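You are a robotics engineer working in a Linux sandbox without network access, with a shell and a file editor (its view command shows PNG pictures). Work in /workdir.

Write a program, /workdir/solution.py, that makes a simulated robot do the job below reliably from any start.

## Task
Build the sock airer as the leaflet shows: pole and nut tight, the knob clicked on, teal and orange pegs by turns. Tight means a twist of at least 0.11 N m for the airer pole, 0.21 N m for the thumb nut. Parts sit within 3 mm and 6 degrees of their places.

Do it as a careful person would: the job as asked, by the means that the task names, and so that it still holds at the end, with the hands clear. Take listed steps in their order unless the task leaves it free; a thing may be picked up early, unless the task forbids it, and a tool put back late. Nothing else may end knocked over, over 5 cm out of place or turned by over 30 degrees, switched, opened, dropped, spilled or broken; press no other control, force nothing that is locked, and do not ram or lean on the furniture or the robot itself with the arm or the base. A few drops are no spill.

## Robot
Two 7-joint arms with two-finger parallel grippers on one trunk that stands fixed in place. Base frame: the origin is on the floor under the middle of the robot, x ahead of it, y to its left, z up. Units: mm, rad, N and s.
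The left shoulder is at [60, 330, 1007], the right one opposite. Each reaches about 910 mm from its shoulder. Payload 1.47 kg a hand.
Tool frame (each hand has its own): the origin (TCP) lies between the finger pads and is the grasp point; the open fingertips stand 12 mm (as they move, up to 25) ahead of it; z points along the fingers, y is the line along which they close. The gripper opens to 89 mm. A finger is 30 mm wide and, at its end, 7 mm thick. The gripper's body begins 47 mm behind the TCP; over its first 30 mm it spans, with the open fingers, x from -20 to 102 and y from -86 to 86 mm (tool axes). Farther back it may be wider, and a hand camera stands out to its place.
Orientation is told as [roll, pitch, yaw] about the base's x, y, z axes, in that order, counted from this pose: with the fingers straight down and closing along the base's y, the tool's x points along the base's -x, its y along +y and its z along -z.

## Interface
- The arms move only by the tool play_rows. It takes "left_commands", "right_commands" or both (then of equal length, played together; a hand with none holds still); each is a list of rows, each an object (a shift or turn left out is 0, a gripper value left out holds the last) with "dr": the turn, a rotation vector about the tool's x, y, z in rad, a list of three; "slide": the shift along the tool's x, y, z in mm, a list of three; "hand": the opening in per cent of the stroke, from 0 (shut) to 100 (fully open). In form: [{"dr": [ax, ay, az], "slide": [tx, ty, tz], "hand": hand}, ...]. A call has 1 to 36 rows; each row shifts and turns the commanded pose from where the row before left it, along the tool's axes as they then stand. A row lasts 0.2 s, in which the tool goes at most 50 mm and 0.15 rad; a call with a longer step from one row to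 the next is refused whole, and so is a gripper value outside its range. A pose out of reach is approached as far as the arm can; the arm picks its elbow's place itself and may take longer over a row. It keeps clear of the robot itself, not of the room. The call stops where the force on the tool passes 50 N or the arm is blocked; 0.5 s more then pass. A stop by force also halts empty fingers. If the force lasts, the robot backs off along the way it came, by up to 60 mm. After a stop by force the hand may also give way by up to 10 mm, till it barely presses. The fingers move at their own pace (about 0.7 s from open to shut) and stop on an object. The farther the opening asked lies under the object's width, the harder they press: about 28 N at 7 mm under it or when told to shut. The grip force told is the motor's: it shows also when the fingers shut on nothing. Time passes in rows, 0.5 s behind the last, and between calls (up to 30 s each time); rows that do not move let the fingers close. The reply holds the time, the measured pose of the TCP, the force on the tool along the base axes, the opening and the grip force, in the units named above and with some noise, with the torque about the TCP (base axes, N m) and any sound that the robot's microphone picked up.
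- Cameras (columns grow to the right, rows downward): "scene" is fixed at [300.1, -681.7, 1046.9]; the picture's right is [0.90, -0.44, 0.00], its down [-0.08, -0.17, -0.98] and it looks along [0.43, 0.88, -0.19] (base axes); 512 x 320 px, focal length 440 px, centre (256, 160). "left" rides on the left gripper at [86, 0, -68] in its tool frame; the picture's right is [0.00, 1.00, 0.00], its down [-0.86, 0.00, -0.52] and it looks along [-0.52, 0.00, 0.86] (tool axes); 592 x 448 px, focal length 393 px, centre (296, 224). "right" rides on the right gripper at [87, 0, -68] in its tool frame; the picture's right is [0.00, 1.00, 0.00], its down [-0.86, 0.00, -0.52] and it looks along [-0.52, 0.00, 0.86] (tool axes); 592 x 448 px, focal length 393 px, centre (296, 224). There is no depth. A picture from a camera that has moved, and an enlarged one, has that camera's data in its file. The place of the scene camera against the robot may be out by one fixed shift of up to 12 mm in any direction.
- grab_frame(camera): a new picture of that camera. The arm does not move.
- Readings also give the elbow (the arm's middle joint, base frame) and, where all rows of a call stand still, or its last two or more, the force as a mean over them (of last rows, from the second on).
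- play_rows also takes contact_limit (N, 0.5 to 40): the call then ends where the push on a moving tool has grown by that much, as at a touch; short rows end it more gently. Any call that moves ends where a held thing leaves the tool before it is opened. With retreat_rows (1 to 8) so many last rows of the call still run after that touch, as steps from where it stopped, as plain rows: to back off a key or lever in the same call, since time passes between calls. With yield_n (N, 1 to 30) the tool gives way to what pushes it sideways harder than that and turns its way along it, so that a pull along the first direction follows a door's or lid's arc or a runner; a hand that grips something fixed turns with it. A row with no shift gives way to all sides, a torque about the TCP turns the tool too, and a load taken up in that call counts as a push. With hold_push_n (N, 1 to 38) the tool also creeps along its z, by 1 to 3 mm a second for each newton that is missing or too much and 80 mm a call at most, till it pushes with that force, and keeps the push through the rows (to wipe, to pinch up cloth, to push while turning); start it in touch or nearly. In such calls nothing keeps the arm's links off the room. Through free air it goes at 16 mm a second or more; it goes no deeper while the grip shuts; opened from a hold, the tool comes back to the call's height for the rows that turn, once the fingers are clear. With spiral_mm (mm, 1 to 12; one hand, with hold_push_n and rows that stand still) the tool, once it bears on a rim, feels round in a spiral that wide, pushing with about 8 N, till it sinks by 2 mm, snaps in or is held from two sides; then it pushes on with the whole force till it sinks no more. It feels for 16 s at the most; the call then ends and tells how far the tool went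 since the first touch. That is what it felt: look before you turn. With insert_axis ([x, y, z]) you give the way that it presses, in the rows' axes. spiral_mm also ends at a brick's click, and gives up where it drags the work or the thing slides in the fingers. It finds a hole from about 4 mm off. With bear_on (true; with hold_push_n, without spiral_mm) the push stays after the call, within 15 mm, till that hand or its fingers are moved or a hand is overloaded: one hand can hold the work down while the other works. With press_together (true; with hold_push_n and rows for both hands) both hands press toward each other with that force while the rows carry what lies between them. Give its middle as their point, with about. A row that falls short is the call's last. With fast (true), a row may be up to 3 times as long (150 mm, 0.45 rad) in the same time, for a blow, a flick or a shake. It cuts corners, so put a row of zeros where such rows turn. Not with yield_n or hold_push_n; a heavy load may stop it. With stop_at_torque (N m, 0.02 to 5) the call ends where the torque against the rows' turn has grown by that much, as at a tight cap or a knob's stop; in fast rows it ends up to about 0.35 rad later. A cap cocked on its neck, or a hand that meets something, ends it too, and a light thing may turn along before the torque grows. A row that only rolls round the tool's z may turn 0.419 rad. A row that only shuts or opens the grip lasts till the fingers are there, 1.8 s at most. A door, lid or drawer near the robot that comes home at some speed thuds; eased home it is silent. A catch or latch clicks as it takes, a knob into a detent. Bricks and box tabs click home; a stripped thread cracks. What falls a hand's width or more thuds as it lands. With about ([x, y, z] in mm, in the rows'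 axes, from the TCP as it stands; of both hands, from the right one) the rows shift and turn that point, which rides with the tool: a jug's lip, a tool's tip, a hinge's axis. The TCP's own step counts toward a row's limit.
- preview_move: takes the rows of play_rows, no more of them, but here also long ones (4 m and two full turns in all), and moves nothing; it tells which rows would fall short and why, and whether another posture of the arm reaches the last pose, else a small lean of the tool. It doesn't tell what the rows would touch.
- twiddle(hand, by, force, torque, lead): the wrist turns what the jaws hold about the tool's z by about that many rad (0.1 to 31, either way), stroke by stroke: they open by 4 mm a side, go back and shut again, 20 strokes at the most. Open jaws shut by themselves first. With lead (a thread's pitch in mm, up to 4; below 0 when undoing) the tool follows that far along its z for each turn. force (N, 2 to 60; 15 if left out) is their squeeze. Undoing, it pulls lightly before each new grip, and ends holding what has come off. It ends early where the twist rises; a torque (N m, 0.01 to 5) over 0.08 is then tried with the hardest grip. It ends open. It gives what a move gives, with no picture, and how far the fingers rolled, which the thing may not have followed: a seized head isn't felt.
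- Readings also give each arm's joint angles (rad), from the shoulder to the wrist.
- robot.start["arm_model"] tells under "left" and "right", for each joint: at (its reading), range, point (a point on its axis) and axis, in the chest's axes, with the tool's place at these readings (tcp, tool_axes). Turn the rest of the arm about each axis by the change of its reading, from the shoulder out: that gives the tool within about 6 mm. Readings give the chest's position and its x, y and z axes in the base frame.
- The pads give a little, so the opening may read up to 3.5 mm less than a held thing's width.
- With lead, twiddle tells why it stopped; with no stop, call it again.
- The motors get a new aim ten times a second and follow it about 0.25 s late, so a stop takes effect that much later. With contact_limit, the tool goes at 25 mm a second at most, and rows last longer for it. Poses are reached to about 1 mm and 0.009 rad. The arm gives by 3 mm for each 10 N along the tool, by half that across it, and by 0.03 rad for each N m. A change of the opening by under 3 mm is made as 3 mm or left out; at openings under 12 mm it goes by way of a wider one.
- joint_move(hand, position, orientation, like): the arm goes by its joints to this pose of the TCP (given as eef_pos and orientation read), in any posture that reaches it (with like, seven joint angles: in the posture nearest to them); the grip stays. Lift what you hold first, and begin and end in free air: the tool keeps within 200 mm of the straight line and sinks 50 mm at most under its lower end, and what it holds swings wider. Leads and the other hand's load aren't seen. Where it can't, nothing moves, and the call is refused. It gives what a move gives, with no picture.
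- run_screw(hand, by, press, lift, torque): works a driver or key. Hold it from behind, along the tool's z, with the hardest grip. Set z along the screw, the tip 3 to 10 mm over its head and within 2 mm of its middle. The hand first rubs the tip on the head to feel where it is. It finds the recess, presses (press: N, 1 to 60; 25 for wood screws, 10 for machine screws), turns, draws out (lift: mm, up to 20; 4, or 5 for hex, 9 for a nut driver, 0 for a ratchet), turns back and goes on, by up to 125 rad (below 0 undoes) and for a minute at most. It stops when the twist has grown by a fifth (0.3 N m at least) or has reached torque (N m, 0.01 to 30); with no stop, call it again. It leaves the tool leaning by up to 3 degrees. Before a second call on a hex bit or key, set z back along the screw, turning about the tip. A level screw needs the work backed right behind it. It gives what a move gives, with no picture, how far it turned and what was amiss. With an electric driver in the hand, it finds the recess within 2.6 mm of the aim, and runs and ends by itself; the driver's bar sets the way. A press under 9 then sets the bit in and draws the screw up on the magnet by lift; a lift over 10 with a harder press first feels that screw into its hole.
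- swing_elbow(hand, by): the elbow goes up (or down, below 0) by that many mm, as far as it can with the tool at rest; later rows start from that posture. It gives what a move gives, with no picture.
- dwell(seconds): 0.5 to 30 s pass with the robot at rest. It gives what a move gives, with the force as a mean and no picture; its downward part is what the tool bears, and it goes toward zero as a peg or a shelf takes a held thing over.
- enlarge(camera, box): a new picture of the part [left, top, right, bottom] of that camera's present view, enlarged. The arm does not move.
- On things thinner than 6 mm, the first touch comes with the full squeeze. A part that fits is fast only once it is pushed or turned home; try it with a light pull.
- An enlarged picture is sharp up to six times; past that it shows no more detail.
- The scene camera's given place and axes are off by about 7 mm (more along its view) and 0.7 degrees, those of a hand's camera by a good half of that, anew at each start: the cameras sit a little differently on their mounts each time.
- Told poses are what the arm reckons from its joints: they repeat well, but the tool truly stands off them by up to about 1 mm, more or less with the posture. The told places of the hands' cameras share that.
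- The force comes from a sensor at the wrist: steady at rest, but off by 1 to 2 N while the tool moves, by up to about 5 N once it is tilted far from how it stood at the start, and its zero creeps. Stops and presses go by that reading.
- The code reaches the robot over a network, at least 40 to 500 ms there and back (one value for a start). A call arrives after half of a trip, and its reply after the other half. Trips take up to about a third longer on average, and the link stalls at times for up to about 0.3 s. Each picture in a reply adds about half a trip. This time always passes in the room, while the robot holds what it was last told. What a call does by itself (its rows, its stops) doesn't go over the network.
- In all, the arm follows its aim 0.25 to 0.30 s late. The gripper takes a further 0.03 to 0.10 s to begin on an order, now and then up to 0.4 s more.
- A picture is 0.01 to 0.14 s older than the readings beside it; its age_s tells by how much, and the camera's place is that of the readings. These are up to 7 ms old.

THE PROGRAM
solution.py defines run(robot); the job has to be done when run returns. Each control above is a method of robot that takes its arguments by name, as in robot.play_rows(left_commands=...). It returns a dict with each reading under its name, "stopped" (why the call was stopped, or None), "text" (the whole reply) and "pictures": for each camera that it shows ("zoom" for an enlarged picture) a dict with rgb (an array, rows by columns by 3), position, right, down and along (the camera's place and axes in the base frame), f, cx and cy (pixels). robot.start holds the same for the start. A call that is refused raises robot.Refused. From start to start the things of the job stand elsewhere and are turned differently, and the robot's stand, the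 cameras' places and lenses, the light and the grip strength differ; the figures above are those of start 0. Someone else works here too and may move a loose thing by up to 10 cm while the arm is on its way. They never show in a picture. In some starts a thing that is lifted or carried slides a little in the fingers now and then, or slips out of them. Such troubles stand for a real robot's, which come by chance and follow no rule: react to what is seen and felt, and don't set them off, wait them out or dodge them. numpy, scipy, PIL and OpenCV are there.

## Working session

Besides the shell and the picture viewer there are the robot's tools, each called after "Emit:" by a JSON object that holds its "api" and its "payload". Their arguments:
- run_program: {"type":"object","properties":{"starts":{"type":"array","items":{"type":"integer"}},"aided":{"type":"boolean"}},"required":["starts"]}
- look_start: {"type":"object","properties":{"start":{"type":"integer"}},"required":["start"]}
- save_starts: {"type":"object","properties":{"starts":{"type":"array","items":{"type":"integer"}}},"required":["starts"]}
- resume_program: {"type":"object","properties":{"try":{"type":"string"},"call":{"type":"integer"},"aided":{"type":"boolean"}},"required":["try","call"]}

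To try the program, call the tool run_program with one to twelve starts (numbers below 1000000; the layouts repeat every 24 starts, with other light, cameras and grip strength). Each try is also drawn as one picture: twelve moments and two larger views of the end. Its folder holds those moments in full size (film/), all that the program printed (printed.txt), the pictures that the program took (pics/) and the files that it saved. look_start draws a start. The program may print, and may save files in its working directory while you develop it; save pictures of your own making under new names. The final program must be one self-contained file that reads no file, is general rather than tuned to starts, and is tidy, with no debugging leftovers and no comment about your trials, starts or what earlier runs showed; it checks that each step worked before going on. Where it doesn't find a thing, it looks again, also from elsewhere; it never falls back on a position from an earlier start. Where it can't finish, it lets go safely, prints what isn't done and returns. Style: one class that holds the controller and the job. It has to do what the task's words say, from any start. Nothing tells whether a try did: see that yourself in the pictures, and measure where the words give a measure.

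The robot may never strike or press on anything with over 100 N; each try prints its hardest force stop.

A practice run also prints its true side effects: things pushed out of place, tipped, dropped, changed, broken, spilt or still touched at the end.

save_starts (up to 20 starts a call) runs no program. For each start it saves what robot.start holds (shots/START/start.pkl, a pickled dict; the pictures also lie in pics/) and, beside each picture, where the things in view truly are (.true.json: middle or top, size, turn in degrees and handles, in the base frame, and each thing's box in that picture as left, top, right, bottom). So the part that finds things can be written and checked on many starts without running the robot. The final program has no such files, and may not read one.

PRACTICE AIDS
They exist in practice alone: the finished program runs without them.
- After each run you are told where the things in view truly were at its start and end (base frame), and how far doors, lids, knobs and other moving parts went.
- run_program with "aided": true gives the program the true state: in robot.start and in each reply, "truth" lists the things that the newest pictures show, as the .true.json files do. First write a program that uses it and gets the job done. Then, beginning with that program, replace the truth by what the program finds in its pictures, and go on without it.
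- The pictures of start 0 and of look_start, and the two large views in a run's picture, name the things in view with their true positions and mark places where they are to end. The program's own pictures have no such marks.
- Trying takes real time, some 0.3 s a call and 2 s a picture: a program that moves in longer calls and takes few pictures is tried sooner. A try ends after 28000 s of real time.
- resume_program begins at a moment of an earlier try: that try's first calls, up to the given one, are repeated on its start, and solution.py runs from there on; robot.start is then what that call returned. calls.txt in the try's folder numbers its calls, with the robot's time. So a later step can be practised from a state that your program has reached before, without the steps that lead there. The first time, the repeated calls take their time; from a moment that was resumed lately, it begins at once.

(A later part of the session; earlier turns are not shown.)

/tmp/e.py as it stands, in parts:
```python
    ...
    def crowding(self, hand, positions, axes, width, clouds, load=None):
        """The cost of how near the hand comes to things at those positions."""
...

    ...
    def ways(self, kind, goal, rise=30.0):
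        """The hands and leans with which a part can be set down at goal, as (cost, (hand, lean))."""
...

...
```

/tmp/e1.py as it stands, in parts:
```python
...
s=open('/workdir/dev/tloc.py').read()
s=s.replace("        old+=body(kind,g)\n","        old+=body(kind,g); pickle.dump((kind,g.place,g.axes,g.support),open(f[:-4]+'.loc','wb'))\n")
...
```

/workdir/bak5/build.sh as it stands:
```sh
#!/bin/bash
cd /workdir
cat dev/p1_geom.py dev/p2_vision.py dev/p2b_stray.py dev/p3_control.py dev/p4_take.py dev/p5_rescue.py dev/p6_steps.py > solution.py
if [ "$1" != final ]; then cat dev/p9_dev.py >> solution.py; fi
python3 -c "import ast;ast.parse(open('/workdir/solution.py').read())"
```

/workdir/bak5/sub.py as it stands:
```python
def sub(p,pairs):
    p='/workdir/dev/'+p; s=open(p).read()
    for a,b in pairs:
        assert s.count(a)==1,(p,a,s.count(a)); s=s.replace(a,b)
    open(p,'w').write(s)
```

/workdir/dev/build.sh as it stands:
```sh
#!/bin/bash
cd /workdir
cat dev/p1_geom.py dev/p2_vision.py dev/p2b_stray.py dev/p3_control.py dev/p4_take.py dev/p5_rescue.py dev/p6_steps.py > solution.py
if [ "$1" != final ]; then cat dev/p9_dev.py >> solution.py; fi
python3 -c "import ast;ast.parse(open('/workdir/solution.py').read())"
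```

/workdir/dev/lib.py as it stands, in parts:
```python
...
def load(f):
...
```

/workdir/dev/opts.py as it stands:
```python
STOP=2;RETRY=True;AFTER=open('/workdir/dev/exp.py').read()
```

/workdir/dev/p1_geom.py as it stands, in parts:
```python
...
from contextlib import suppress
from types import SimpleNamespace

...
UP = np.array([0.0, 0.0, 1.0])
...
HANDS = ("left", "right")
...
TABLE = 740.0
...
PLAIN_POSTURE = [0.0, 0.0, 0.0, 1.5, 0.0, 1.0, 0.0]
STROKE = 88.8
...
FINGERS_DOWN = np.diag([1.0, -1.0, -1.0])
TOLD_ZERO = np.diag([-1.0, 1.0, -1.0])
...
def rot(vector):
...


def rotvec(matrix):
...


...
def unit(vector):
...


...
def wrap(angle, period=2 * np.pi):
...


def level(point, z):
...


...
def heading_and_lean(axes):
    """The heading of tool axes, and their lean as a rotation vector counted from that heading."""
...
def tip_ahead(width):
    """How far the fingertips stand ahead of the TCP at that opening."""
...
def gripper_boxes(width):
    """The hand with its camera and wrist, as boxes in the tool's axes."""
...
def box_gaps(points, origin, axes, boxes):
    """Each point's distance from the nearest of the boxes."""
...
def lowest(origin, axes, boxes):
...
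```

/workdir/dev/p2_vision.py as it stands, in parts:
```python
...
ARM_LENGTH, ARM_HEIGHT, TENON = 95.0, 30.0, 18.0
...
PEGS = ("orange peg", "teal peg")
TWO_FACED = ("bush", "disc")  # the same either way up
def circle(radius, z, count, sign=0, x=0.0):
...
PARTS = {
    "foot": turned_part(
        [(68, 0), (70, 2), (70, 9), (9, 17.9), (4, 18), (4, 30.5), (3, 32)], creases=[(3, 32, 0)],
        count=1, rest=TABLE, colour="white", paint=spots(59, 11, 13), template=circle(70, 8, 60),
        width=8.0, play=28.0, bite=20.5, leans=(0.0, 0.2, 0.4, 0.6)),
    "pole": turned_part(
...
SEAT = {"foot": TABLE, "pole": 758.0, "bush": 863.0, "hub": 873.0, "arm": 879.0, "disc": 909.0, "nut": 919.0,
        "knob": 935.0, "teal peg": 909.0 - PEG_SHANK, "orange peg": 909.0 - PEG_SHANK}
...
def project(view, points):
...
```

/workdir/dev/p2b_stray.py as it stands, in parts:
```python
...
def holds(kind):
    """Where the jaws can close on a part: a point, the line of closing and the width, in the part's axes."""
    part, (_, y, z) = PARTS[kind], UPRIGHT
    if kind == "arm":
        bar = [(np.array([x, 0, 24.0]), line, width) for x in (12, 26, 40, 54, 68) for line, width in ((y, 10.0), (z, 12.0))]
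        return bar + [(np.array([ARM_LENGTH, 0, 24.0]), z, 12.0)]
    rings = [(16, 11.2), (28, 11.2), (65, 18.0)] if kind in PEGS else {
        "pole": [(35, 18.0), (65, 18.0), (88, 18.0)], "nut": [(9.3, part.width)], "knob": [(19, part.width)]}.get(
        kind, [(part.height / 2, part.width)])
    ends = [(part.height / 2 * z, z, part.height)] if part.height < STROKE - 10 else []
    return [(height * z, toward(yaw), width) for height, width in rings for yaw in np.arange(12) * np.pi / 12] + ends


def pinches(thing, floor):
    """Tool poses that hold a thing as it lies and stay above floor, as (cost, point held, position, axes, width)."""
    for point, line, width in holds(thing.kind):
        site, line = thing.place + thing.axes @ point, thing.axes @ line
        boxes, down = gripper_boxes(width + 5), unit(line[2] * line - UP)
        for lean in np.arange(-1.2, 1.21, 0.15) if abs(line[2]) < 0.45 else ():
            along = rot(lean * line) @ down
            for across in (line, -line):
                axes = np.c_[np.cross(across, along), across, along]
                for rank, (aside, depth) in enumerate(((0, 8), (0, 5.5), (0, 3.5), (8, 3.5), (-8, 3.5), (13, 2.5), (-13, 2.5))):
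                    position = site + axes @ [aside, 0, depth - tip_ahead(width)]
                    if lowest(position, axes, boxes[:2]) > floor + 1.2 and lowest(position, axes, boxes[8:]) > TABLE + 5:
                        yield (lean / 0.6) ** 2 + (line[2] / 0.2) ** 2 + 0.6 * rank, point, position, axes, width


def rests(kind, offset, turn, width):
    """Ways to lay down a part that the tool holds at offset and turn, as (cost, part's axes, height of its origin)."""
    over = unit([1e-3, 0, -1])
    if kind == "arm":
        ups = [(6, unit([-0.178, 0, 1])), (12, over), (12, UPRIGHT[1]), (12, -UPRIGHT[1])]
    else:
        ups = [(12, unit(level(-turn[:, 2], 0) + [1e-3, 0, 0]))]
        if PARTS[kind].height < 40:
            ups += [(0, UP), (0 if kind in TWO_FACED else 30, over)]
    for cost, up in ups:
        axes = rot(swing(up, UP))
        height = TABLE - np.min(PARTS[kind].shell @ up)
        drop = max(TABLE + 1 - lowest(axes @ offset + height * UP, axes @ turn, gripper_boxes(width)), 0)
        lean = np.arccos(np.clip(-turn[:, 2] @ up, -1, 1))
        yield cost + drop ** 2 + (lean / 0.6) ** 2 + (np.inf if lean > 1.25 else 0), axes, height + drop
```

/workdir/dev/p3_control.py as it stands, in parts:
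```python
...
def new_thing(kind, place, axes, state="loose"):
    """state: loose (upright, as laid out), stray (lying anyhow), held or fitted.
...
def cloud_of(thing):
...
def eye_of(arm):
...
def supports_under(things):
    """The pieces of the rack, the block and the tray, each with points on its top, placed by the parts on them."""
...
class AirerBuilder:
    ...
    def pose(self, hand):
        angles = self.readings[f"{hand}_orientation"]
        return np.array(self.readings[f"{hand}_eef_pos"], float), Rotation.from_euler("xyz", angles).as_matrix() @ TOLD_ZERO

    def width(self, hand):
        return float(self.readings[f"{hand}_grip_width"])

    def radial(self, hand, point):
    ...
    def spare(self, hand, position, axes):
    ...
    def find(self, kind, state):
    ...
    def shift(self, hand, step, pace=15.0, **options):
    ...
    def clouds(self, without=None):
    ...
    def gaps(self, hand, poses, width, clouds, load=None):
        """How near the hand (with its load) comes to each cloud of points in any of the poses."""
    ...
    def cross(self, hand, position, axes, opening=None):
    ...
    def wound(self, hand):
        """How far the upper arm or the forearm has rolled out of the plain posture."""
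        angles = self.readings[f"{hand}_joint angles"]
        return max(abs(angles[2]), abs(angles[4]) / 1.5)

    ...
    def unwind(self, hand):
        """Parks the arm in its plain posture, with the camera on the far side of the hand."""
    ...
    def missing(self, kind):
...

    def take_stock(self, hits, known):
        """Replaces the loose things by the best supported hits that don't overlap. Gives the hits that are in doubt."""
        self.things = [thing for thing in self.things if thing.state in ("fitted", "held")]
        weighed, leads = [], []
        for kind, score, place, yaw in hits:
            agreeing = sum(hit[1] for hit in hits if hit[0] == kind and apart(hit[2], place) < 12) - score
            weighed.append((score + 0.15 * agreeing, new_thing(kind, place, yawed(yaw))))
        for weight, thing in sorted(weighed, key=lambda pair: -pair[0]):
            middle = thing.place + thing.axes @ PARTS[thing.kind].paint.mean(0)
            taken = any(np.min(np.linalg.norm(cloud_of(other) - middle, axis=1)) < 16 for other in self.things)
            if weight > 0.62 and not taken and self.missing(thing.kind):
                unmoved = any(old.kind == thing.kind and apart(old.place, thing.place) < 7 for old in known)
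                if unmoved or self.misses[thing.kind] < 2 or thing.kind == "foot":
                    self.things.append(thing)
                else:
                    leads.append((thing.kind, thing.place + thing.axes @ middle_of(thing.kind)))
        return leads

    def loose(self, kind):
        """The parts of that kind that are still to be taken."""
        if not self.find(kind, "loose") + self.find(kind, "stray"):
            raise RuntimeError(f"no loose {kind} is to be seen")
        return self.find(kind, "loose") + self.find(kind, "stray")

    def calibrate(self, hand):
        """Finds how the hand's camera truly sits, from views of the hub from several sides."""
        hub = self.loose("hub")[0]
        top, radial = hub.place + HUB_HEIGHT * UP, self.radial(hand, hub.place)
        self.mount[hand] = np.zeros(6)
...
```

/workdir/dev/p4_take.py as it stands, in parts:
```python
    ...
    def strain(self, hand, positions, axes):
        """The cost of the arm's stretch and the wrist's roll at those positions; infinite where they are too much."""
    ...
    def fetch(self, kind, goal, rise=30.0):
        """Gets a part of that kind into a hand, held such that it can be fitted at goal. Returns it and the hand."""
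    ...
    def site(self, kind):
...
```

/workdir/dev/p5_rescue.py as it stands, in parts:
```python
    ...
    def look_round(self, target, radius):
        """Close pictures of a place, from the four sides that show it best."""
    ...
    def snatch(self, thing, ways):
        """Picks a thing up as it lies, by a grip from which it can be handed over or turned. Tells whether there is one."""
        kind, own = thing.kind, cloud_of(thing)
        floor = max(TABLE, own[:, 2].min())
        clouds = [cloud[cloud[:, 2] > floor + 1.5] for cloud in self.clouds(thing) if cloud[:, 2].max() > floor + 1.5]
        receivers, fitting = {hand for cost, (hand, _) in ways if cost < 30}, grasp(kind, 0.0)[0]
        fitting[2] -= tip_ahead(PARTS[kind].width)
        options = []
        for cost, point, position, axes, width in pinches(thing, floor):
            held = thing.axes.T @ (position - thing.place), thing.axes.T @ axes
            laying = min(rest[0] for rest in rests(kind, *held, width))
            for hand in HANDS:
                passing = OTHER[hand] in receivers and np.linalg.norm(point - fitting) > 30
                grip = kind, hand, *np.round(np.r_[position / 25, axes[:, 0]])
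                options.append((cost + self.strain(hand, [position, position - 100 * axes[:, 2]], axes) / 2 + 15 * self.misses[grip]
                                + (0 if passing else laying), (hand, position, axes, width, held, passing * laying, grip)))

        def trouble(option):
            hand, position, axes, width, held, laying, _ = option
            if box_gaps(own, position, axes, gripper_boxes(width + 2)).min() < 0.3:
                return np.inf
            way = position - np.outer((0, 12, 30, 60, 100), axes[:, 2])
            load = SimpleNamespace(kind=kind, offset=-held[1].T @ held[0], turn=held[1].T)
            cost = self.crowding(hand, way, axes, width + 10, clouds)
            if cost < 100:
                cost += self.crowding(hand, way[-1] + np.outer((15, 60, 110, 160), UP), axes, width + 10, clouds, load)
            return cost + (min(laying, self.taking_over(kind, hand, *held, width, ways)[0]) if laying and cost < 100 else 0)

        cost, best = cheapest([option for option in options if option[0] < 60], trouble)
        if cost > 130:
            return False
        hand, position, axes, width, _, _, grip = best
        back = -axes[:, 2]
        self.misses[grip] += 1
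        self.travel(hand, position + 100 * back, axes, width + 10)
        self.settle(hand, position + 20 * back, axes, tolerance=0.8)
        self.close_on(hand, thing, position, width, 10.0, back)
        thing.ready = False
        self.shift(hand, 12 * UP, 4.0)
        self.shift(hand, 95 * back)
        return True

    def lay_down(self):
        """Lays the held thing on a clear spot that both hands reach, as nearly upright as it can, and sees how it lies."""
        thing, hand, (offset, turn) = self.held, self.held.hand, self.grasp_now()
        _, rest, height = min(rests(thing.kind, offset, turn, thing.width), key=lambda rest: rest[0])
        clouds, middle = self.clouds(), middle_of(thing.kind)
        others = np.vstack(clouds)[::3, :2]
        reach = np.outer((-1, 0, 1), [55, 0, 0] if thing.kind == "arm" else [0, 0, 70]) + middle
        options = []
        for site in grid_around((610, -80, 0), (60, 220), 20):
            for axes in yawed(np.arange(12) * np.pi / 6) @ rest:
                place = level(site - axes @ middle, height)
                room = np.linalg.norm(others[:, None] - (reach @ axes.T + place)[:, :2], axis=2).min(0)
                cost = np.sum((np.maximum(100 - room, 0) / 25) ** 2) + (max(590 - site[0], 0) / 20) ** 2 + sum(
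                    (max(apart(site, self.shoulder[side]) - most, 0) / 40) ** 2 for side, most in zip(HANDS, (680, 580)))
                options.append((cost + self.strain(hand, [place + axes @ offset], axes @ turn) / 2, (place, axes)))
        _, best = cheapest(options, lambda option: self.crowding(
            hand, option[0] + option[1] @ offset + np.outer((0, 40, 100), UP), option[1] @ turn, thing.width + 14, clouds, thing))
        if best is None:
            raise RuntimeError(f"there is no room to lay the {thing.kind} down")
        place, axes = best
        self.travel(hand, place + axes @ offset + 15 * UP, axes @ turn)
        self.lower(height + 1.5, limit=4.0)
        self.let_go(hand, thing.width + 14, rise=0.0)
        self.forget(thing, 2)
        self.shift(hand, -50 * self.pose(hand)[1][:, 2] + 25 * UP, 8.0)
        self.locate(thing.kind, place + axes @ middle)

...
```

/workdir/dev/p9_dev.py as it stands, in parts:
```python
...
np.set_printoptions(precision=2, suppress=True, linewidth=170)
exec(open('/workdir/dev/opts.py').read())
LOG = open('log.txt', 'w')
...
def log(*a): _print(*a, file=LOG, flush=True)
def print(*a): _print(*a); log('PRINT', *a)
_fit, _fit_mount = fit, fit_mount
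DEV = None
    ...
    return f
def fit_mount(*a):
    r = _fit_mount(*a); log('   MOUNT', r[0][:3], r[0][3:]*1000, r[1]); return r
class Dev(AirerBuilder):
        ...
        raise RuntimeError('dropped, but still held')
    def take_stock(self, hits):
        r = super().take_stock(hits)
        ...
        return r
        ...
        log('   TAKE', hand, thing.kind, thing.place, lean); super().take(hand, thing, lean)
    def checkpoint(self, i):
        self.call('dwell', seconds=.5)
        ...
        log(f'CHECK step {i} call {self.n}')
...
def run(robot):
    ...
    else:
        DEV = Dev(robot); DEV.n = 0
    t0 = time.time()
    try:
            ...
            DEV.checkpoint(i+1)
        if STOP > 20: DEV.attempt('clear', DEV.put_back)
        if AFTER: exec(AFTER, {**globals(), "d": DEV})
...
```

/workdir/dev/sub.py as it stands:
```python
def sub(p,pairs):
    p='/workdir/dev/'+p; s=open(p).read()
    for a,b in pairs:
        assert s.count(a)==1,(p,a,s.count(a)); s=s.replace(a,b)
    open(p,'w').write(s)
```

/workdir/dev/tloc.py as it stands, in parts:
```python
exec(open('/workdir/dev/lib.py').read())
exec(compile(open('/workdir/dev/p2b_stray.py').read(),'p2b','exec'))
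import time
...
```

```bash
cd /workdir && ls shots | head -3 && cat > dev/mock.py <<'EOF'
import os,sys,pickle,glob,time,traceback
os.system('cd /workdir && cat dev/p1_geom.py dev/p2_vision.py dev/p2b_stray.py dev/p3_control.py dev/p4_take.py dev/p5_rescue.py dev/p6_steps.py > /tmp/mock_sol.py')
exec(compile(open('/tmp/mock_sol.py').read(),'/tmp/mock_sol.py','exec'))
np.set_printoptions(precision=2,suppress=True,linewidth=170)
class Robot:
    class Refused(Exception): pass
    def __init__(s):
        s.start=pickle.load(open(sorted(glob.glob('/workdir/shots/*/start.pkl'))[0],'rb')); s.r=dict(s.start); s.next_width=None; s.rows=0
    def play_rows(s,left_commands=None,right_commands=None,**k):
        h='left' if left_commands else 'right'
        p=np.array(s.r[h+'_eef_pos'],float); R=Rotation.from_euler('xyz',s.r[h+'_orientation']).as_matrix()@TOLD_ZERO
        for row in left_commands or right_commands:
            s.rows+=1
            assert np.linalg.norm(row.get('slide',[0,0,0]))<=50 and np.linalg.norm(row.get('dr',[0,0,0]))<=.15,row
            p=p+R@np.array(row.get('slide',[0,0,0]),float); R=R@rot(row.get('dr',[0,0,0]))
            if 'hand' in row:
                assert 0<=row['hand']<=100
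                s.r[h+'_grip_width']=row['hand']*STROKE/100 if row['hand'] or s.next_width is None else s.next_width
        s.r[h+'_eef_pos']=p.tolist(); s.r[h+'_orientation']=Rotation.from_matrix(R@TOLD_ZERO).as_euler('xyz').tolist()
        s.r[h+'_joint angles']=PLAIN_POSTURE
        return {**s.r,'stopped':None,'text':''}
    def dwell(s,**k): return {**s.r,'stopped':None,'text':''}
    def joint_move(s,hand,position,orientation,like):
        s.r[hand+'_eef_pos']=position; s.r[hand+'_orientation']=orientation; return s.dwell()
def fit(views,kind,place,axes,*a,**k): return SimpleNamespace(place=place,axes=axes,support=1.,count=300)
def desc(hand,d):
    p,R=d.pose(hand); return f"{hand[0]}{p.round().astype(int)} lean={np.arccos(-R[2,2]):.2f} roll={wrap(heading_and_lean(R)[0]-d.radial(hand,p)):.1f} spare={d.spare(hand,p,R):.0f}"
class Mock(AirerBuilder):
    def look(s,*a): return None
    def close_on(s,hand,thing,position,width,play,back):
        s.robot.next_width=width-1; super().close_on(hand,thing,position,width,play,back); s.last=thing
        cl=[c for c in s.clouds(thing)]
        s.out.append(f"GRIP {desc(hand,s)} w={width} gap={s.gaps(hand,[s.pose(hand)],width+10,cl).min():.0f}")
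    def hand_over(s,ways):
        s.robot.next_width=PARTS[s.held.kind].width-1; oh=s.hold; 
        def hold(hand,*a):
            if hand!=s.held.hand: s.out.append('OVER '+desc('left',s)+' '+desc('right',s))
            oh(hand,*a)
        s.hold=hold
        try: return super().hand_over(ways)
        finally: del s.hold
    def let_go(s,hand,*a,**k):
        s.out.append(f"LAY {desc(hand,s)} tilt={np.degrees(np.arccos(s.held.axes[2,2])):.0f}"); super().let_go(hand,*a,**k)
    def locate(s,kind,lead):
        t=s.last; s.look_round(lead,60); axes=t.axes
        if kind in TWO_FACED and axes[2,2]<0: t.place,axes=t.place+PARTS[kind].height*axes[:,2],axes@FINGERS_DOWN
        th=new_thing(kind,t.place,axes,'stray'); th.place=th.place-(cloud_of(th)[:,2].min()-TABLE)*UP; s.things.append(th)
for run in sys.argv[1:]:
    for f in sorted(glob.glob(f'/workdir/runs/031_start{run}/case_*.loc')):
        kind,place,axes,sup=pickle.load(open(f,'rb'))
        if sup<.55: continue
        c=pickle.load(open(f[:-4]+'.pkl','rb'))
        ck=pickle.load(open(min(glob.glob(os.path.dirname(f)+'/ck_*'),key=lambda f:float(os.path.basename(f).split('_')[1])),'rb'))[1]
        d=Mock(Robot()); d.out=[]; d.supports=supports_under(ck['things'])
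        for h in HANDS: d.unwind(h)
        d.things=[new_thing(t.kind,t.place,t.axes,t.state) for t in c['things']]
        th=new_thing(kind,place,axes,'stray')
        if kind in TWO_FACED and axes[2,2]<0: th.place,th.axes=place+PARTS[kind].height*axes[:,2],axes@FINGERS_DOWN
        above=cloud_of(th)[:,2].min()-TABLE; th.place=th.place-(above if above<1.5 else 0)*UP
        d.things=[t for t in d.things if t.kind!=kind or t.state=='fitted' or kind in PEGS+('arm',)]+[th]
        goal=d.site(kind) if kind not in PEGS else level(eye_of(d.find('arm','fitted')[0]),SEAT[kind])
        t0=time.process_time()
        try:
            got,_=d.fetch(kind,goal,67 if kind in PEGS else 30); res='ok' if got is th or got.home is None else 'OTHER'
        except RuntimeError as e: res=str(e)
        except Exception: res=traceback.format_exc()[-600:]
        print(f"{run}/{f[-5]} {kind} {th.place.round().astype(int)} tilt={np.degrees(np.arccos(th.axes[2,2])):.0f} -> {res} cpu={time.process_time()-t0:.0f} rows={d.robot.rows}",*d.out,sep='\n     ',flush=True)
EOF
export OMP_NUM_THREADS=1; time python3 dev/mock.py 41 42 43
```

```text
0
1
10
41/0 arm [598 602 774] tilt=1 -> ok cpu=0 rows=37
     GRIP l[587 578 792] lean=0.02 roll=0.7 spare=138 w=10.0 gap=1
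41/1 orange peg [647 -38 920] tilt=47 -> ok cpu=2 rows=193
     GRIP r[608 -68 769] lean=0.05 roll=1.3 spare=106 w=11.2 gap=15
     OVER l[590  -3 980] lean=1.18 roll=-1.2 spare=268 r[643 -58 932] lean=1.12 roll=-1.4 spare=167
41/2 teal peg [ 665 -101  811] tilt=21 -> ok cpu=0 rows=52
     GRIP l[ 650 -129  850] lean=0.57 roll=-0.1 spare=72 w=18.0 gap=17
41/3 orange peg [ 681 -139  789] tilt=1 -> ok cpu=0 rows=53
     GRIP l[ 680 -136  834] lean=0.55 roll=-0.3 spare=61 w=18.0 gap=7
41/4 teal peg [ 622 -121  904] tilt=28 -> ok cpu=2 rows=185
     GRIP r[ 587 -191  769] lean=0.16 roll=0.1 spare=214 w=11.2 gap=26
     OVER l[596 -85 982] lean=0.96 roll=-1.1 spare=167 r[ 610 -132  934] lean=1.31 roll=1.4 spare=207
42/0 arm [637 280 769] tilt=10 -> ok cpu=0 rows=46
     GRIP l[627 312 781] lean=0.18 roll=-1.2 spare=164 w=10.0 gap=12
42/1 arm [521 -81 750] tilt=90 -> ok cpu=3 rows=379
     GRIP l[792 435 770] lean=0.15 roll=-0.3 spare=21 w=12.0 gap=15
     LAY l[586 -57 770] lean=0.14 roll=0.6 spare=99 tilt=90
     GRIP r[616 -57 768] lean=0.00 roll=-0.5 spare=106 w=12.0 gap=23
     OVER l[566 -18 940] lean=1.11 roll=-2.5 spare=285 r[629 -22 979] lean=0.74 roll=0.0 spare=165
42/2 arm [521 -60 769] tilt=180 -> ok cpu=2 rows=387
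     GRIP l[558 448 793] lean=0.01 roll=-1.2 spare=214 w=10.0 gap=3
     LAY l[574 -60 767] lean=0.01 roll=0.6 spare=80 tilt=180
     GRIP r[589 -60 768] lean=0.00 roll=-0.5 spare=131 w=10.0 gap=36
     OVER l[557 -71 986] lean=1.76 roll=-1.8 spare=245 r[ 607 -104  977] lean=1.38 roll=-0.5 spare=105
42/3 disc [800  34 776] tilt=0 -> ok cpu=0 rows=46
     GRIP r[796  32 778] lean=0.76 roll=0.0 spare=45 w=52.0 gap=4
42/4 nut [578 -18 755] tilt=90 -> ok cpu=2 rows=553
     GRIP l[520 125 768] lean=1.05 roll=0.1 spare=346 w=30.5 gap=15
     LAY l[590 -15 770] lean=0.46 roll=0.8 spare=10 tilt=90
     GRIP l[553 -25 771] lean=0.45 roll=-2.3 spare=176 w=30.5 gap=56
     LAY l[575 -16 765] lean=1.12 roll=0.3 spare=242 tilt=0
     GRIP l[587 -18 772] lean=0.60 roll=-0.0 spare=214 w=30.5 gap=30
42/5 knob [605 -20 752] tilt=90 -> ok cpu=4 rows=556
     GRIP l[ 608 -218  764] lean=0.94 roll=-0.3 spare=95 w=24.4 gap=8
     LAY l[590 -20 771] lean=0.17 roll=0.6 spare=53 tilt=90
     GRIP r[574 -20 772] lean=0.90 roll=-0.5 spare=249 w=24.4 gap=82
     LAY r[560 -23 771] lean=0.67 roll=1.5 spare=112 tilt=0
     GRIP l[569 -39 776] lean=0.30 roll=-0.0 spare=166 w=24.4 gap=54
43/0 pole [656  44 945] tilt=81 -> ok cpu=2 rows=185
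     GRIP l[553  95 788] lean=0.32 roll=0.1 spare=100 w=18.0 gap=13
     OVER l[589   7 964] lean=1.24 roll=0.9 spare=176 r[543 -51 967] lean=1.61 roll=2.0 spare=299
43/2 hub [524 282 768] tilt=0 -> ok cpu=0 rows=42
     GRIP l[522 282 771] lean=0.60 roll=-0.0 spare=376 w=59.0 gap=17
43/3 disc [771 -15 772] tilt=10 -> ok cpu=1 rows=47
     GRIP l[766  -9 773] lean=0.77 roll=-0.3 spare=75 w=52.0 gap=10
43/4 nut [590  40 754] tilt=180 -> ok cpu=3 rows=619
     GRIP r[730 -44 769] lean=0.15 roll=-0.4 spare=31 w=30.5 gap=18
     LAY r[596  43 767] lean=0.07 roll=-0.1 spare=88 tilt=180
     GRIP l[577  40 767] lean=1.05 roll=0.5 spare=261 w=30.5 gap=20
     LAY l[571  40 770] lean=0.52 roll=0.5 spare=19 tilt=90
     GRIP r[532  40 771] lean=0.45 roll=2.5 spare=200 w=30.5 gap=47
     LAY r[ 556 -168  765] lean=1.12 roll=0.2 spare=329 tilt=0
     GRIP r[ 566 -161  773] lean=0.60 roll=-0.0 spare=309 w=30.5 gap=50
43/5 knob [590 -40 739] tilt=0 -> ok cpu=1 rows=298
     GRIP l[496 -62 772] lean=0.90 roll=0.3 spare=274 w=24.4 gap=99
     LAY l[603 -27 772] lean=0.61 roll=1.4 spare=30 tilt=0
     GRIP l[589 -39 776] lean=0.30 roll=0.0 spare=149 w=24.4 gap=58/tmp/mock_sol.py:1439: RuntimeWarning: invalid value encountered in scalar multiply
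  + (0 if passing else laying), (hand, position, axes, width, held, passing * laying, grip)))
/tmp/mock_sol.py:1439: RuntimeWarning: invalid value encountered in multiply
  + (0 if passing else laying), (hand, position, axes, width, held, passing * laying, grip)))

real	0m22.967s
user	0m22.778s
sys	0m0.111s
```

```bash
cd /workdir && cat > /tmp/e2.py <<'EOF'
exec(open('/workdir/dev/sub.py').read())
sub('p5_rescue.py',[('''                options.append((cost + self.strain(hand, [position, position - 100 * axes[:, 2]], axes) / 2 + 15 * self.misses[grip]
                                + (0 if passing else laying), (hand, position, axes, width, held, passing * laying, grip)))
''','''                now, later = (0.0, laying) if passing else (laying, 0.0)
                now += self.strain(hand, [position, position - 100 * axes[:, 2]], axes) / 2 + 15 * self.misses[grip]
                options.append((cost + now, (hand, position, axes, width, held, later, grip)))
''')])
sub('mock.py',[("        t0=time.process_time()\n","        t0=time.process_time(); head=f'{run}/{f[-5]} {kind} {th.place.round().astype(int)} tilt={np.degrees(np.arccos(th.axes[2,2])):.0f}'\n"),
 ("""f"{run}/{f[-5]} {kind} {th.place.round().astype(int)} tilt={np.degrees(np.arccos(th.axes[2,2])):.0f} -> ""","""f"{head} -> """)])
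EOF
python3 /tmp/e2.py; export OMP_NUM_THREADS=1; time python3 dev/mock.py 44 45 46 48 53
```

```text
44/0 arm [620 465 748] tilt=1 -> ok cpu=0 rows=46
     GRIP l[632 442 793] lean=0.08 roll=1.9 spare=160 w=10.0 gap=1
44/1 arm [817 395 745] tilt=86 -> OTHER cpu=0 rows=44
     GRIP l[784 472 792] lean=0.15 roll=1.7 spare=22 w=10.0 gap=0
44/2 arm [755 355 742] tilt=14 -> ok cpu=0 rows=40
     GRIP l[738 362 791] lean=0.21 roll=-0.4 spare=9 w=10.0 gap=14
44/3 disc [704  92 740] tilt=1 -> ok cpu=0 rows=50
     GRIP r[703  88 770] lean=0.75 roll=0.6 spare=71 w=52.0 gap=15
44/5 knob [ 556 -148  751] tilt=85 -> the knob can't be got the right way up cpu=4 rows=871
     GRIP l[ 557 -135  769] lean=0.17 roll=0.5 spare=66 w=30.3 gap=25
     LAY l[590   0 769] lean=0.00 roll=-0.6 spare=100 tilt=90
     GRIP r[594   1 769] lean=0.07 roll=-0.1 spare=98 w=24.4 gap=20
     LAY r[593   2 769] lean=0.00 roll=-0.0 spare=97 tilt=90
     GRIP r[593   2 769] lean=0.00 roll=-0.0 spare=96 w=24.4 gap=25
     LAY r[593   2 769] lean=0.00 roll=-0.0 spare=96 tilt=90
     GRIP l[589   2 769] lean=0.15 roll=-0.5 spare=134 w=30.3 gap=19
     LAY l[570   0 769] lean=0.00 roll=-0.6 spare=117 tilt=90
     GRIP r[573   3 770] lean=0.11 roll=-0.2 spare=107 w=24.4 gap=18
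45/0 arm [682 342 741] tilt=10 -> ok cpu=0 rows=39
     GRIP l[653 358 781] lean=0.17 roll=-0.5 spare=167 w=10.0 gap=39
45/1 arm [786 493 770] tilt=89 -> ok cpu=3 rows=348
     GRIP l[752 451 796] lean=0.30 roll=1.2 spare=44 w=12.0 gap=12
     LAY l[570 -77 776] lean=0.30 roll=1.2 spare=95 tilt=90
     GRIP r[ 529 -100  768] lean=0.00 roll=0.1 spare=203 w=12.0 gap=53
     OVER l[604 -43 999] lean=1.04 roll=0.1 spare=212 r[554 -60 947] lean=1.08 roll=-0.3 spare=335
45/2 arm [713 515 795] tilt=180 -> ok cpu=2 rows=375
     GRIP l[706 490 793] lean=0.01 roll=1.1 spare=57 w=10.0 gap=3
     LAY l[590 -68 767] lean=0.00 roll=1.2 spare=62 tilt=180
     GRIP r[554 -89 768] lean=0.00 roll=0.1 spare=175 w=10.0 gap=39
     OVER l[ 626  -11 1011] lean=1.47 roll=-0.4 spare=135 r[599 -49 973] lean=1.67 roll=0.4 spare=195
45/3 disc [642 101 740] tilt=1 -> ok cpu=2 rows=61
     GRIP r[646  93 769] lean=0.91 roll=1.4 spare=12 w=52.0 gap=18
45/5 knob [525  72 754] tilt=95 -> ok cpu=4 rows=518
     GRIP l[538  76 771] lean=0.30 roll=-2.4 spare=233 w=24.4 gap=14
     LAY l[593 -38 770] lean=0.38 roll=1.1 spare=31 tilt=90
     GRIP r[576 -48 772] lean=0.90 roll=0.0 spare=274 w=24.4 gap=48
     LAY r[560 -43 771] lean=0.67 roll=1.6 spare=126 tilt=0
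     GRIP l[569 -59 776] lean=0.30 roll=-0.0 spare=154 w=24.4 gap=49
46/0 arm [708 357 745] tilt=89 -> ok cpu=3 rows=400
     GRIP l[721 334 768] lean=0.01 roll=1.0 spare=66 w=12.0 gap=17
     LAY l[642  -4 772] lean=0.06 roll=1.0 spare=61 tilt=90
     GRIP r[572 -45 768] lean=0.00 roll=0.0 spare=139 w=12.0 gap=38
     OVER l[538 -92 938] lean=1.44 roll=-2.0 spare=257 r[591 -66 982] lean=0.50 roll=-2.7 spare=179
46/1 orange peg [668 113 745] tilt=84 -> ok cpu=10 rows=338
     GRIP r[633 105 764] lean=0.90 roll=0.9 spare=70 w=73.6 gap=11
     LAY r[ 597 -274  763] lean=0.00 roll=0.7 spare=185 tilt=90
     GRIP r[ 606 -294  766] lean=0.05 roll=-0.8 spare=186 w=11.2 gap=66
     OVER l[ 605  -72 1000] lean=1.47 roll=-1.0 spare=230 r[ 661 -120  978] lean=0.98 roll=-1.0 spare=139
46/2 teal peg [683 -32 745] tilt=84 -> ok cpu=4 rows=181
     GRIP r[676  -5 769] lean=0.17 roll=1.2 spare=66 w=11.2 gap=28
     OVER l[593  -2 979] lean=0.92 roll=-1.5 spare=148 r[599 -50 935] lean=1.09 roll=1.2 spare=221
46/3 orange peg [594   8 745] tilt=85 -> ok cpu=4 rows=195
     GRIP r[593  14 771] lean=0.90 roll=1.4 spare=71 w=11.2 gap=14
     OVER l[619  18 983] lean=1.27 roll=-0.9 spare=151 r[606 -57 942] lean=1.65 roll=0.9 spare=210
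46/4 teal peg [ 643 -149  744] tilt=1 -> ok cpu=0 rows=53
     GRIP l[ 639 -148  834] lean=0.55 roll=0.1 spare=91 w=18.0 gap=14
48/1 hub [ 564 -140  740] tilt=0 -> ok cpu=1 rows=52
     GRIP l[ 563 -139  771] lean=0.60 roll=0.0 spare=158 w=59.0 gap=28
48/2 disc [780   7 748] tilt=0 -> ok cpu=0 rows=47
     GRIP l[776   8 777] lean=0.75 roll=-0.0 spare=79 w=52.0 gap=4
48/3 nut [ 685 -100  755] tilt=90 -> ok cpu=3 rows=530
     GRIP r[697 -91 778] lean=0.00 roll=0.8 spare=44 w=14 gap=8
     LAY r[600 -49 777] lean=0.00 roll=-1.3 spare=116 tilt=90
     GRIP l[576 -51 771] lean=0.45 roll=-1.8 spare=105 w=30.5 gap=31
     LAY l[555 -64 766] lean=1.12 roll=0.9 spare=171 tilt=0
     GRIP r[567 -62 772] lean=0.60 roll=-0.0 spare=271 w=30.5 gap=44
53/0 arm [611 529 747] tilt=0 -> ok cpu=0 rows=46
     GRIP l[619 504 792] lean=0.09 roll=1.6 spare=162 w=10.0 gap=1
53/1 arm [684 443 770] tilt=180 -> ok cpu=2 rows=390
     GRIP l[683 431 768] lean=0.00 roll=1.3 spare=94 w=10.0 gap=15
     LAY l[ 550 -163  767] lean=0.00 roll=2.4 spare=31 tilt=180
     GRIP r[ 550 -219  768] lean=0.00 roll=1.3 spare=222 w=10.0 gap=48
     OVER l[ 626  -11 1011] lean=1.47 roll=-0.4 spare=135 r[599 -49 973] lean=1.67 roll=0.4 spare=195
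53/2 arm [778 572 750] tilt=89 -> no hand can get at the part cpu=0 rows=0
53/3 disc [774   1 748] tilt=0 -> ok cpu=0 rows=45
     GRIP r[770   0 777] lean=0.74 roll=-0.2 spare=79 w=52.0 gap=4
53/4 nut [600 -17 740] tilt=0 -> ok cpu=1 rows=44
     GRIP r[595 -18 772] lean=0.75 roll=-0.3 spare=235 w=30.5 gap=20
real	0m43.930s
user	0m43.744s
sys	0m0.090s
```

```bash
cd /workdir && cat > /tmp/e3.py <<'EOF'
exec(open('/workdir/dev/sub.py').read())
s=open('/workdir/dev/p2b_stray.py').read()
a=s.index('def pinches('); b=s.index('def rests(')
s=s[:a]+'''def pinches(thing, floor):
    """Tool poses that hold a thing as it lies and stay above floor, as (cost, point held, position, axes, width, grasp).

    grasp is the tool's pose in the thing's axes once the pads have rolled it square.
    """
    for (point, line, width), roll in product(holds(thing.kind), (0, 0.35, -0.35) if thing.kind == "arm" else (0,)):
        site, rolled = thing.place + thing.axes @ point, thing.axes @ rot([roll, 0, 0])
        line, boxes = rolled @ line, gripper_boxes(width + 5)
        for lean, across in product(np.arange(-1.2, 1.21, 0.15), (line, -line)) if abs(line[2]) < 0.45 else ():
            along = rot(lean * line) @ unit(line[2] * line - UP)
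            axes = np.c_[np.cross(across, along), across, along]
            for rank, (aside, depth) in enumerate(((0, 8), (0, 5.5), (0, 3.5), (8, 3.5), (-8, 3.5), (13, 2.5), (-13, 2.5))):
                position = site + axes @ [aside, 0, depth - tip_ahead(width)]
                if lowest(position, axes, boxes[:2]) > floor + 1.2 and lowest(position, axes, boxes[8:]) > TABLE + 5:
                    yield ((lean / 0.6) ** 2 + (line[2] / 0.2) ** 2 + (roll / 0.1) ** 2 + 0.6 * rank, point, position, axes, width,
                           (point + rolled.T @ (position - site), rolled.T @ axes))


'''+s[b:]
open('/workdir/dev/p2b_stray.py','w').write(s)
sub('p1_geom.py',[("from types import","from itertools import product\nfrom types import")])
sub('p5_rescue.py',[('''        for cost, point, position, axes, width in pinches(thing, floor):
            held = thing.axes.T @ (position - thing.place), thing.axes.T @ axes
''','''        for cost, point, position, axes, width, held in pinches(thing, floor):
'''),
('gripper_boxes(width + 2)).min() < 0.3','gripper_boxes(width + 5)).min() < 0.3'),
('hand, position, axes, width, _, _, grip = best','hand, position, axes, width, held, _, grip = best'),
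('''        thing.ready = False
        self.shift(hand, 12 * UP, 4.0)''','''        self.hold(hand, thing, *held)
        thing.ready = False
        self.shift(hand, 12 * UP, 4.0)'''),
('''                options.append((cost + self.strain(hand, [place + axes @ offset], axes @ turn) / 2, (place, axes)))
''','''                top_away = 4 * (1 + axes[0, 2]) * (thing.kind != "arm")
                options.append((cost + top_away + self.strain(hand, [place + axes @ offset], axes @ turn) / 2, (place, axes)))
'''),
])
EOF
python3 /tmp/e3.py; export OMP_NUM_THREADS=1; time python3 dev/mock.py 44 53 43 | grep -A7 -E "44/1|44/5|53/2|43/4"
```

```text
44/1 arm [817 395 745] tilt=86 -> OTHER cpu=2 rows=44
     GRIP l[784 472 792] lean=0.15 roll=1.7 spare=22 w=10.0 gap=0
44/2 arm [755 355 742] tilt=14 -> ok cpu=0 rows=40
     GRIP l[738 362 791] lean=0.21 roll=-0.4 spare=9 w=10.0 gap=14
44/3 disc [704  92 740] tilt=1 -> ok cpu=1 rows=50
     GRIP r[703  88 770] lean=0.75 roll=0.6 spare=71 w=52.0 gap=15
44/5 knob [ 556 -148  751] tilt=85 -> ok cpu=3 rows=573
     GRIP l[ 557 -135  769] lean=0.17 roll=0.5 spare=66 w=30.3 gap=25
     LAY l[590   0 769] lean=0.00 roll=2.6 spare=101 tilt=90
     GRIP r[575  -6 772] lean=0.90 roll=-0.1 spare=255 w=24.4 gap=35
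     LAY r[553  10 771] lean=0.67 roll=2.0 spare=171 tilt=0
     GRIP l[569   1 776] lean=0.30 roll=0.0 spare=189 w=24.4 gap=40
53/0 arm [611 529 747] tilt=0 -> ok cpu=0 rows=46
     GRIP l[619 504 792] lean=0.09 roll=1.6 spare=162 w=10.0 gap=1
--
53/2 arm [778 572 750] tilt=89 -> no hand can get at the part cpu=1 rows=0
53/3 disc [774   1 748] tilt=0 -> ok cpu=1 rows=45
     GRIP r[770   0 777] lean=0.74 roll=-0.2 spare=79 w=52.0 gap=4
53/4 nut [600 -17 740] tilt=0 -> ok cpu=1 rows=44
     GRIP r[595 -18 772] lean=0.75 roll=-0.3 spare=235 w=30.5 gap=20
43/0 pole [625  63 797] tilt=107 -> ok cpu=2 rows=185
     GRIP l[553  95 788] lean=0.32 roll=0.1 spare=100 w=18.0 gap=13
     OVER l[589   7 964] lean=1.24 roll=0.9 spare=176 r[543 -51 967] lean=1.61 roll=2.0 spare=299
--
43/4 nut [725 -43 755] tilt=175 -> ok cpu=4 rows=628
     GRIP r[730 -44 769] lean=0.15 roll=-0.4 spare=31 w=30.5 gap=18
     LAY r[596  43 767] lean=0.07 roll=-0.1 spare=88 tilt=180
     GRIP l[584  51 767] lean=1.05 roll=-0.6 spare=258 w=30.5 gap=15
     LAY l[571  40 770] lean=0.52 roll=0.5 spare=19 tilt=90
     GRIP r[532  40 771] lean=0.45 roll=2.5 spare=200 w=30.5 gap=47
     LAY r[ 556 -168  765] lean=1.12 roll=0.2 spare=329 tilt=0
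     GRIP r[ 566 -161  772] lean=0.60 roll=-0.0 spare=309 w=30.5 gap=50
real	0m23.396s
user	0m21.183s
sys	0m0.213s
```

```bash
cd /workdir && cat > /tmp/t1.py <<'EOF'
import sys; sys.argv=sys.argv[:1]
exec(open('/workdir/dev/mock.py').read())
ims=[]
for run,n in (('44',1),('53',2)):
    f=f'/workdir/runs/031_start{run}/case_{n}.loc'
    kind,place,axes,sup=pickle.load(open(f,'rb')); c=pickle.load(open(f[:-4]+'.pkl','rb'))
    ck=pickle.load(open(min(glob.glob(os.path.dirname(f)+'/ck_*'),key=lambda f:float(os.path.basename(f).split('_')[1])),'rb'))[1]
    d=Mock(Robot()); d.out=[]; d.supports=supports_under(ck['things'])
    for h in HANDS: d.unwind(h)
    th=new_thing(kind,place,axes,'stray')
    d.things=[new_thing(t.kind,t.place,t.axes,t.state) for t in c['things'] if t.kind!='arm' or t.state=='fitted']+[th]
    print(place,axes[:,0],axes[:,2])
    own=cloud_of(th); floor=max(TABLE,own[:,2].min()); clouds=[cl[cl[:,2]>floor+1.5] for cl in d.clouds(th) if cl[:,2].max()>floor+1.5]
    o=[]
    for cost,point,position,ax,width,held in pinches(th,floor):
        st=d.strain('left',[position,position-100*ax[:,2]],ax)/2
        if st<99: o.append((round(cost+st,1),round(st,1),point[0],width,round(min(r[0] for r in rests(kind,*held,width)),1),round(box_gaps(own,position,ax,gripper_boxes(width+5)).min(),1),round(d.crowding('left',position-np.outer((0,12,30,60,100),ax[:,2]),ax,width+10,clouds))))
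    print(len(o)); [print(x) for x in sorted(o,key=lambda x:x[0]+x[-1])[:5]]
    print(d.snatch(th,d.ways(kind,d.site(kind))),d.out)
    ims.append(c['near'][0].image)
from PIL import Image
Image.fromarray(np.hstack(ims)).save('/tmp/a.png')
EOF
python3 /tmp/t1.py
```

```text
[817.13 395.25 744.32] [-0.26  0.96  0.05] [0.96 0.26 0.07]
293
(np.float64(21.2), 1.7, np.float64(12.0), 12.0, np.float64(12.1), np.float64(0.0), 3)
(np.float64(20.0), 1.7, np.float64(12.0), 12.0, np.float64(12.1), np.float64(0.0), 8)
(np.float64(21.5), 1.7, np.float64(12.0), 12.0, np.float64(12.4), np.float64(0.0), 8)
(np.float64(19.3), np.float64(1.6), np.float64(12.0), 12.0, np.float64(12.0), np.float64(0.0), 98)
(np.float64(21.9), np.float64(1.8), np.float64(12.0), 12.0, np.float64(12.7), np.float64(1.1), 124)
False []
[777.52 571.71 749.81] [-0.92 -0.38  0.06] [ 0.38 -0.92  0.02]
313
(np.float64(5.7), np.float64(2.0), np.float64(95.0), 12.0, np.float64(12.0), np.float64(2.5), 171)
(np.float64(4.0), 0.0, np.float64(95.0), 12.0, np.float64(13.2), np.float64(2.5), 176)
(np.float64(16.4), np.float64(0.3), np.float64(95.0), 12.0, np.float64(12.0), np.float64(0.0), 164)
(np.float64(15.8), np.float64(0.3), np.float64(95.0), 12.0, np.float64(12.0), np.float64(0.0), 165)
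(np.float64(18.0), 0.0, np.float64(95.0), 12.0, np.float64(12.1), np.float64(0.0), 163)
False []
```

View /tmp/a.png

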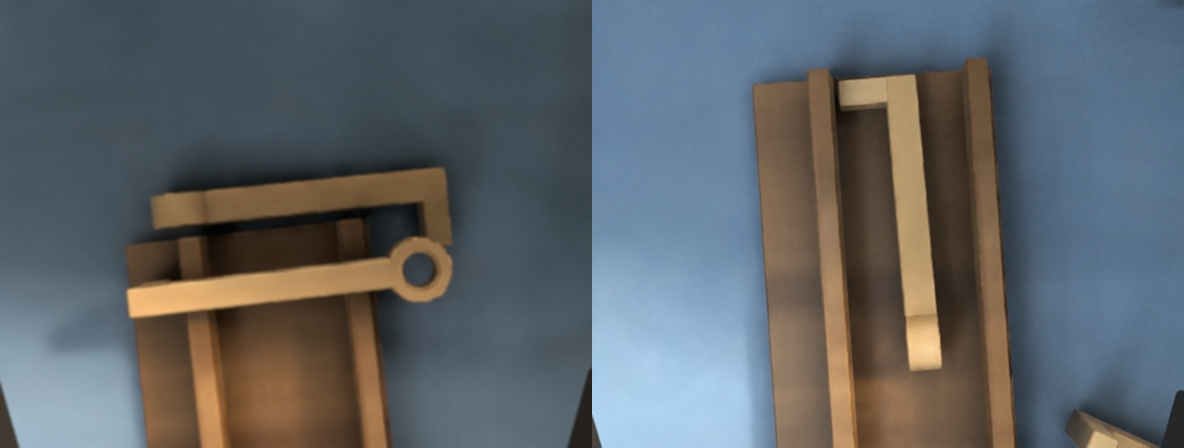

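```bash
cd /workdir && cat > /tmp/e4.py <<'EOF'
exec(open('/workdir/dev/sub.py').read())
sub('p2b_stray.py',[("return bar + [(np.array([ARM_LENGTH, 0, 24.0]), z, 12.0)]","return bar + [(np.array([ARM_LENGTH, rim, 24.0]), z, 12.0) for rim in (0, 8, -8)]")])
EOF
python3 /tmp/e4.py; python3 /tmp/t1.py | sed 's/np.float64//g'
```

```text
[817.13 395.25 744.32] [-0.26  0.96  0.05] [0.96 0.26 0.07]
432
((21.2), 1.7, (12.0), 12.0, (12.1), (0.0), 3)
((20.0), 1.7, (12.0), 12.0, (12.1), (0.0), 8)
((21.5), 1.7, (12.0), 12.0, (12.4), (0.0), 8)
((22.9), (2.3), (95.0), 12.0, (12.7), (0.0), 69)
((19.3), (1.6), (12.0), 12.0, (12.0), (0.0), 98)
False []
[777.52 571.71 749.81] [-0.92 -0.38  0.06] [ 0.38 -0.92  0.02]
492
((1.9), (0.1), (95.0), 12.0, (12.0), (2.5), 7)
((1.2), 0.0, (95.0), 12.0, (12.0), (2.5), 8)
((1.9), 0.0, (95.0), 12.0, (12.1), (2.5), 8)
((3.1), 0.0, (95.0), 12.0, (12.1), (2.5), 7)
((3.2), (0.2), (95.0), 12.0, (12.0), (2.5), 7)
True ['GRIP l[699 514 786] lean=0.02 roll=0.1 spare=60 w=12.0 gap=5']
```

```bash
cd /workdir && cat > /tmp/e5.py <<'EOF'
exec(open('/workdir/dev/sub.py').read())
sub('p5_rescue.py',[("""            if box_gaps(own, position, axes, gripper_boxes(width + 5)).min() < 0.3:
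""","""            if min(box_gaps(own, position, axes, gripper_boxes(width + 10)).min(),
                   box_gaps(PARTS[kind].shell, *held, gripper_boxes(width + 2)).min()) < 0.3:
""")])
s=open('/workdir/dev/p9_dev.py').read()
a=s.index("def fit(view"); b=s.index("def fit_mount(*a)")
s=s[:a]+'''QUIET = [False]
def shot(f, views, kind, tag):
    ims = []
    for view in views:
        im = np.clip(255*(np.clip(view.image,0,255)/255)**.8, 0, 255).astype(np.uint8).copy()
        for s in getattr(f, 'seen', []):
            for p, c in zip(project(view, s.outline[:, :3]@f.axes.T+f.place), s.edges.clear) if s.view is view else ():
                if np.abs(p).max() < 5000: cv2.circle(im, (int(p[0]*16-8), int(p[1]*16-8)), 20, (0,255,0) if c else (255,0,255), -1, cv2.LINE_AA, 4)
        cv2.putText(im, f'#{DEV.n} {kind} {f.support:.2f}', (5, 20), 0, .7, (255, 255, 0), 2)
        ims.append(cv2.resize(im, (592, 448) if len(views) == 1 else (370, 280), interpolation=cv2.INTER_AREA))
    Image.fromarray(np.hstack(ims)).save(f'{tag}_{DEV.n:04d}_{kind.split()[-1]}.jpg', quality=85)
def fit(views, kind, place, axes, *a, **k):
    f = _fit(views, kind, place, axes, *a, **k)
    if not QUIET[0]:
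        log(f'   FIT #{DEV.n} {kind} sup={f.support:.2f} at {f.place} d={f.place-place} turn={rotvec(f.axes@axes.T)*1000} z={f.axes[:2,2]*1000}')
        shot(f, views, kind, 'fit')
    return f
_fit_tumbled = fit_tumbled
def fit_tumbled(views, kind, poses, known):
    QUIET[0] = True; f = _fit_tumbled(views, kind, poses, known); QUIET[0] = False
    log(f'   LOC #{DEV.n} {kind} seek={poses[0][0]:.2f} sup={f.support:.2f}/{f.count} at {f.place.round(1)} tilt={np.degrees(np.arccos(f.axes[2,2])):.0f} low={(PARTS[kind].shell@f.axes[2]).min()+f.place[2]:.1f}')
    shot(f, views, kind, 'loc')
    keep = lambda v: SimpleNamespace(**{**v.__dict__, 'image': v.image.round().astype(np.uint8), 'maps': {}})
    pickle.dump(([keep(v) for v in views], kind, poses, known), open(f'loc_{DEV.n:04d}.pkl', 'wb'))
    return f
'''+s[b:]
a=s.index("    def take_stock(self, hits)"); b=s.index("    def checkpoint(")
s=s[:a]+'''    def take_stock(self, hits, known):
        r = super().take_stock(hits, known)
        log('   STOCK', [(k, p.round()) for k, p in r], [(t.kind[:4], *t.place[:2].round().astype(int).tolist()) for t in self.things if t.state == 'loose'], 'missing', [k for k in PARTS if self.missing(k)])
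        return r
    def take(self, hand, thing, lean):
        log('   TAKE', hand, thing.kind, thing.state, thing.place, lean); first = thing.state == 'loose' and not hasattr(thing, 'hand')
        self.drop_in = None
        super().take(hand, thing, lean)
        if first and thing.kind != 'foot':
            self.taken[thing.kind] += 1
            self.drop_in = self.drops.pop((thing.kind, self.taken[thing.kind]), None)
    def snatch(self, thing, ways):
        log('   SNATCH', thing.kind, thing.place); t = time.process_time(); r = super().snatch(thing, ways); log('   SNATCH ->', r); return r
    def lay_down(self):
        log('   LAY', self.held.kind); super().lay_down()
    def hand_over(self, ways):
        log('   OVER?', self.held.kind); r = super().hand_over(ways); log('   OVER ->', r); return r
    def search(self, kind, views, leads):
        if self.missing(kind): log('   SEARCH', kind, leads)
        super().search(kind, views, leads)
    def attempt(self, name, step):
        def guarded():
            try: step()
            except (RuntimeError, self.robot.Refused): raise
            except Exception as e:
                log(traceback.format_exc()); raise RuntimeError('BUG ' + repr(e))
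        return super().attempt(name, guarded)
'''+s[b:]
s=s.replace("        DEV = Dev(robot); DEV.n = 0\n","""        DEV = Dev(robot); DEV.n = 0; DEV.taken = Counter()
        rng = np.random.default_rng(int(s['pictures']['scene']['rgb'].sum()))
        DEV.drops = {(k, int(rng.integers(PARTS[k].count))+1): int(rng.integers(0, 40)) for k, p in DROPS.items() if rng.random() < p}
        log('DROPS', DEV.drops)
""").replace("DEV.attempt('clear', DEV.put_back)","DEV.attempt('clear', DEV.clear_hands)")
open('/workdir/dev/p9_dev.py','w').write(s)
open('/workdir/dev/opts.py','w').write("STOP=99;RETRY=True;AFTER=''\nDROPS={'pole':.35,'bush':.35,'hub':.35,'arm':.9,'disc':.3,'nut':.25,'knob':.25,'teal peg':.6,'orange peg':.5}\n")
EOF
python3 /tmp/e5.py; python3 /tmp/t1.py | sed 's/np.float64//g' | grep -E "True|False"; dev/build.sh && echo built
```

```text
True ['GRIP l[804 512 773] lean=0.61 roll=-1.7 spare=36 w=12.0 gap=2']
True ['GRIP l[699 514 786] lean=0.02 roll=0.1 spare=60 w=12.0 gap=5']
built
```

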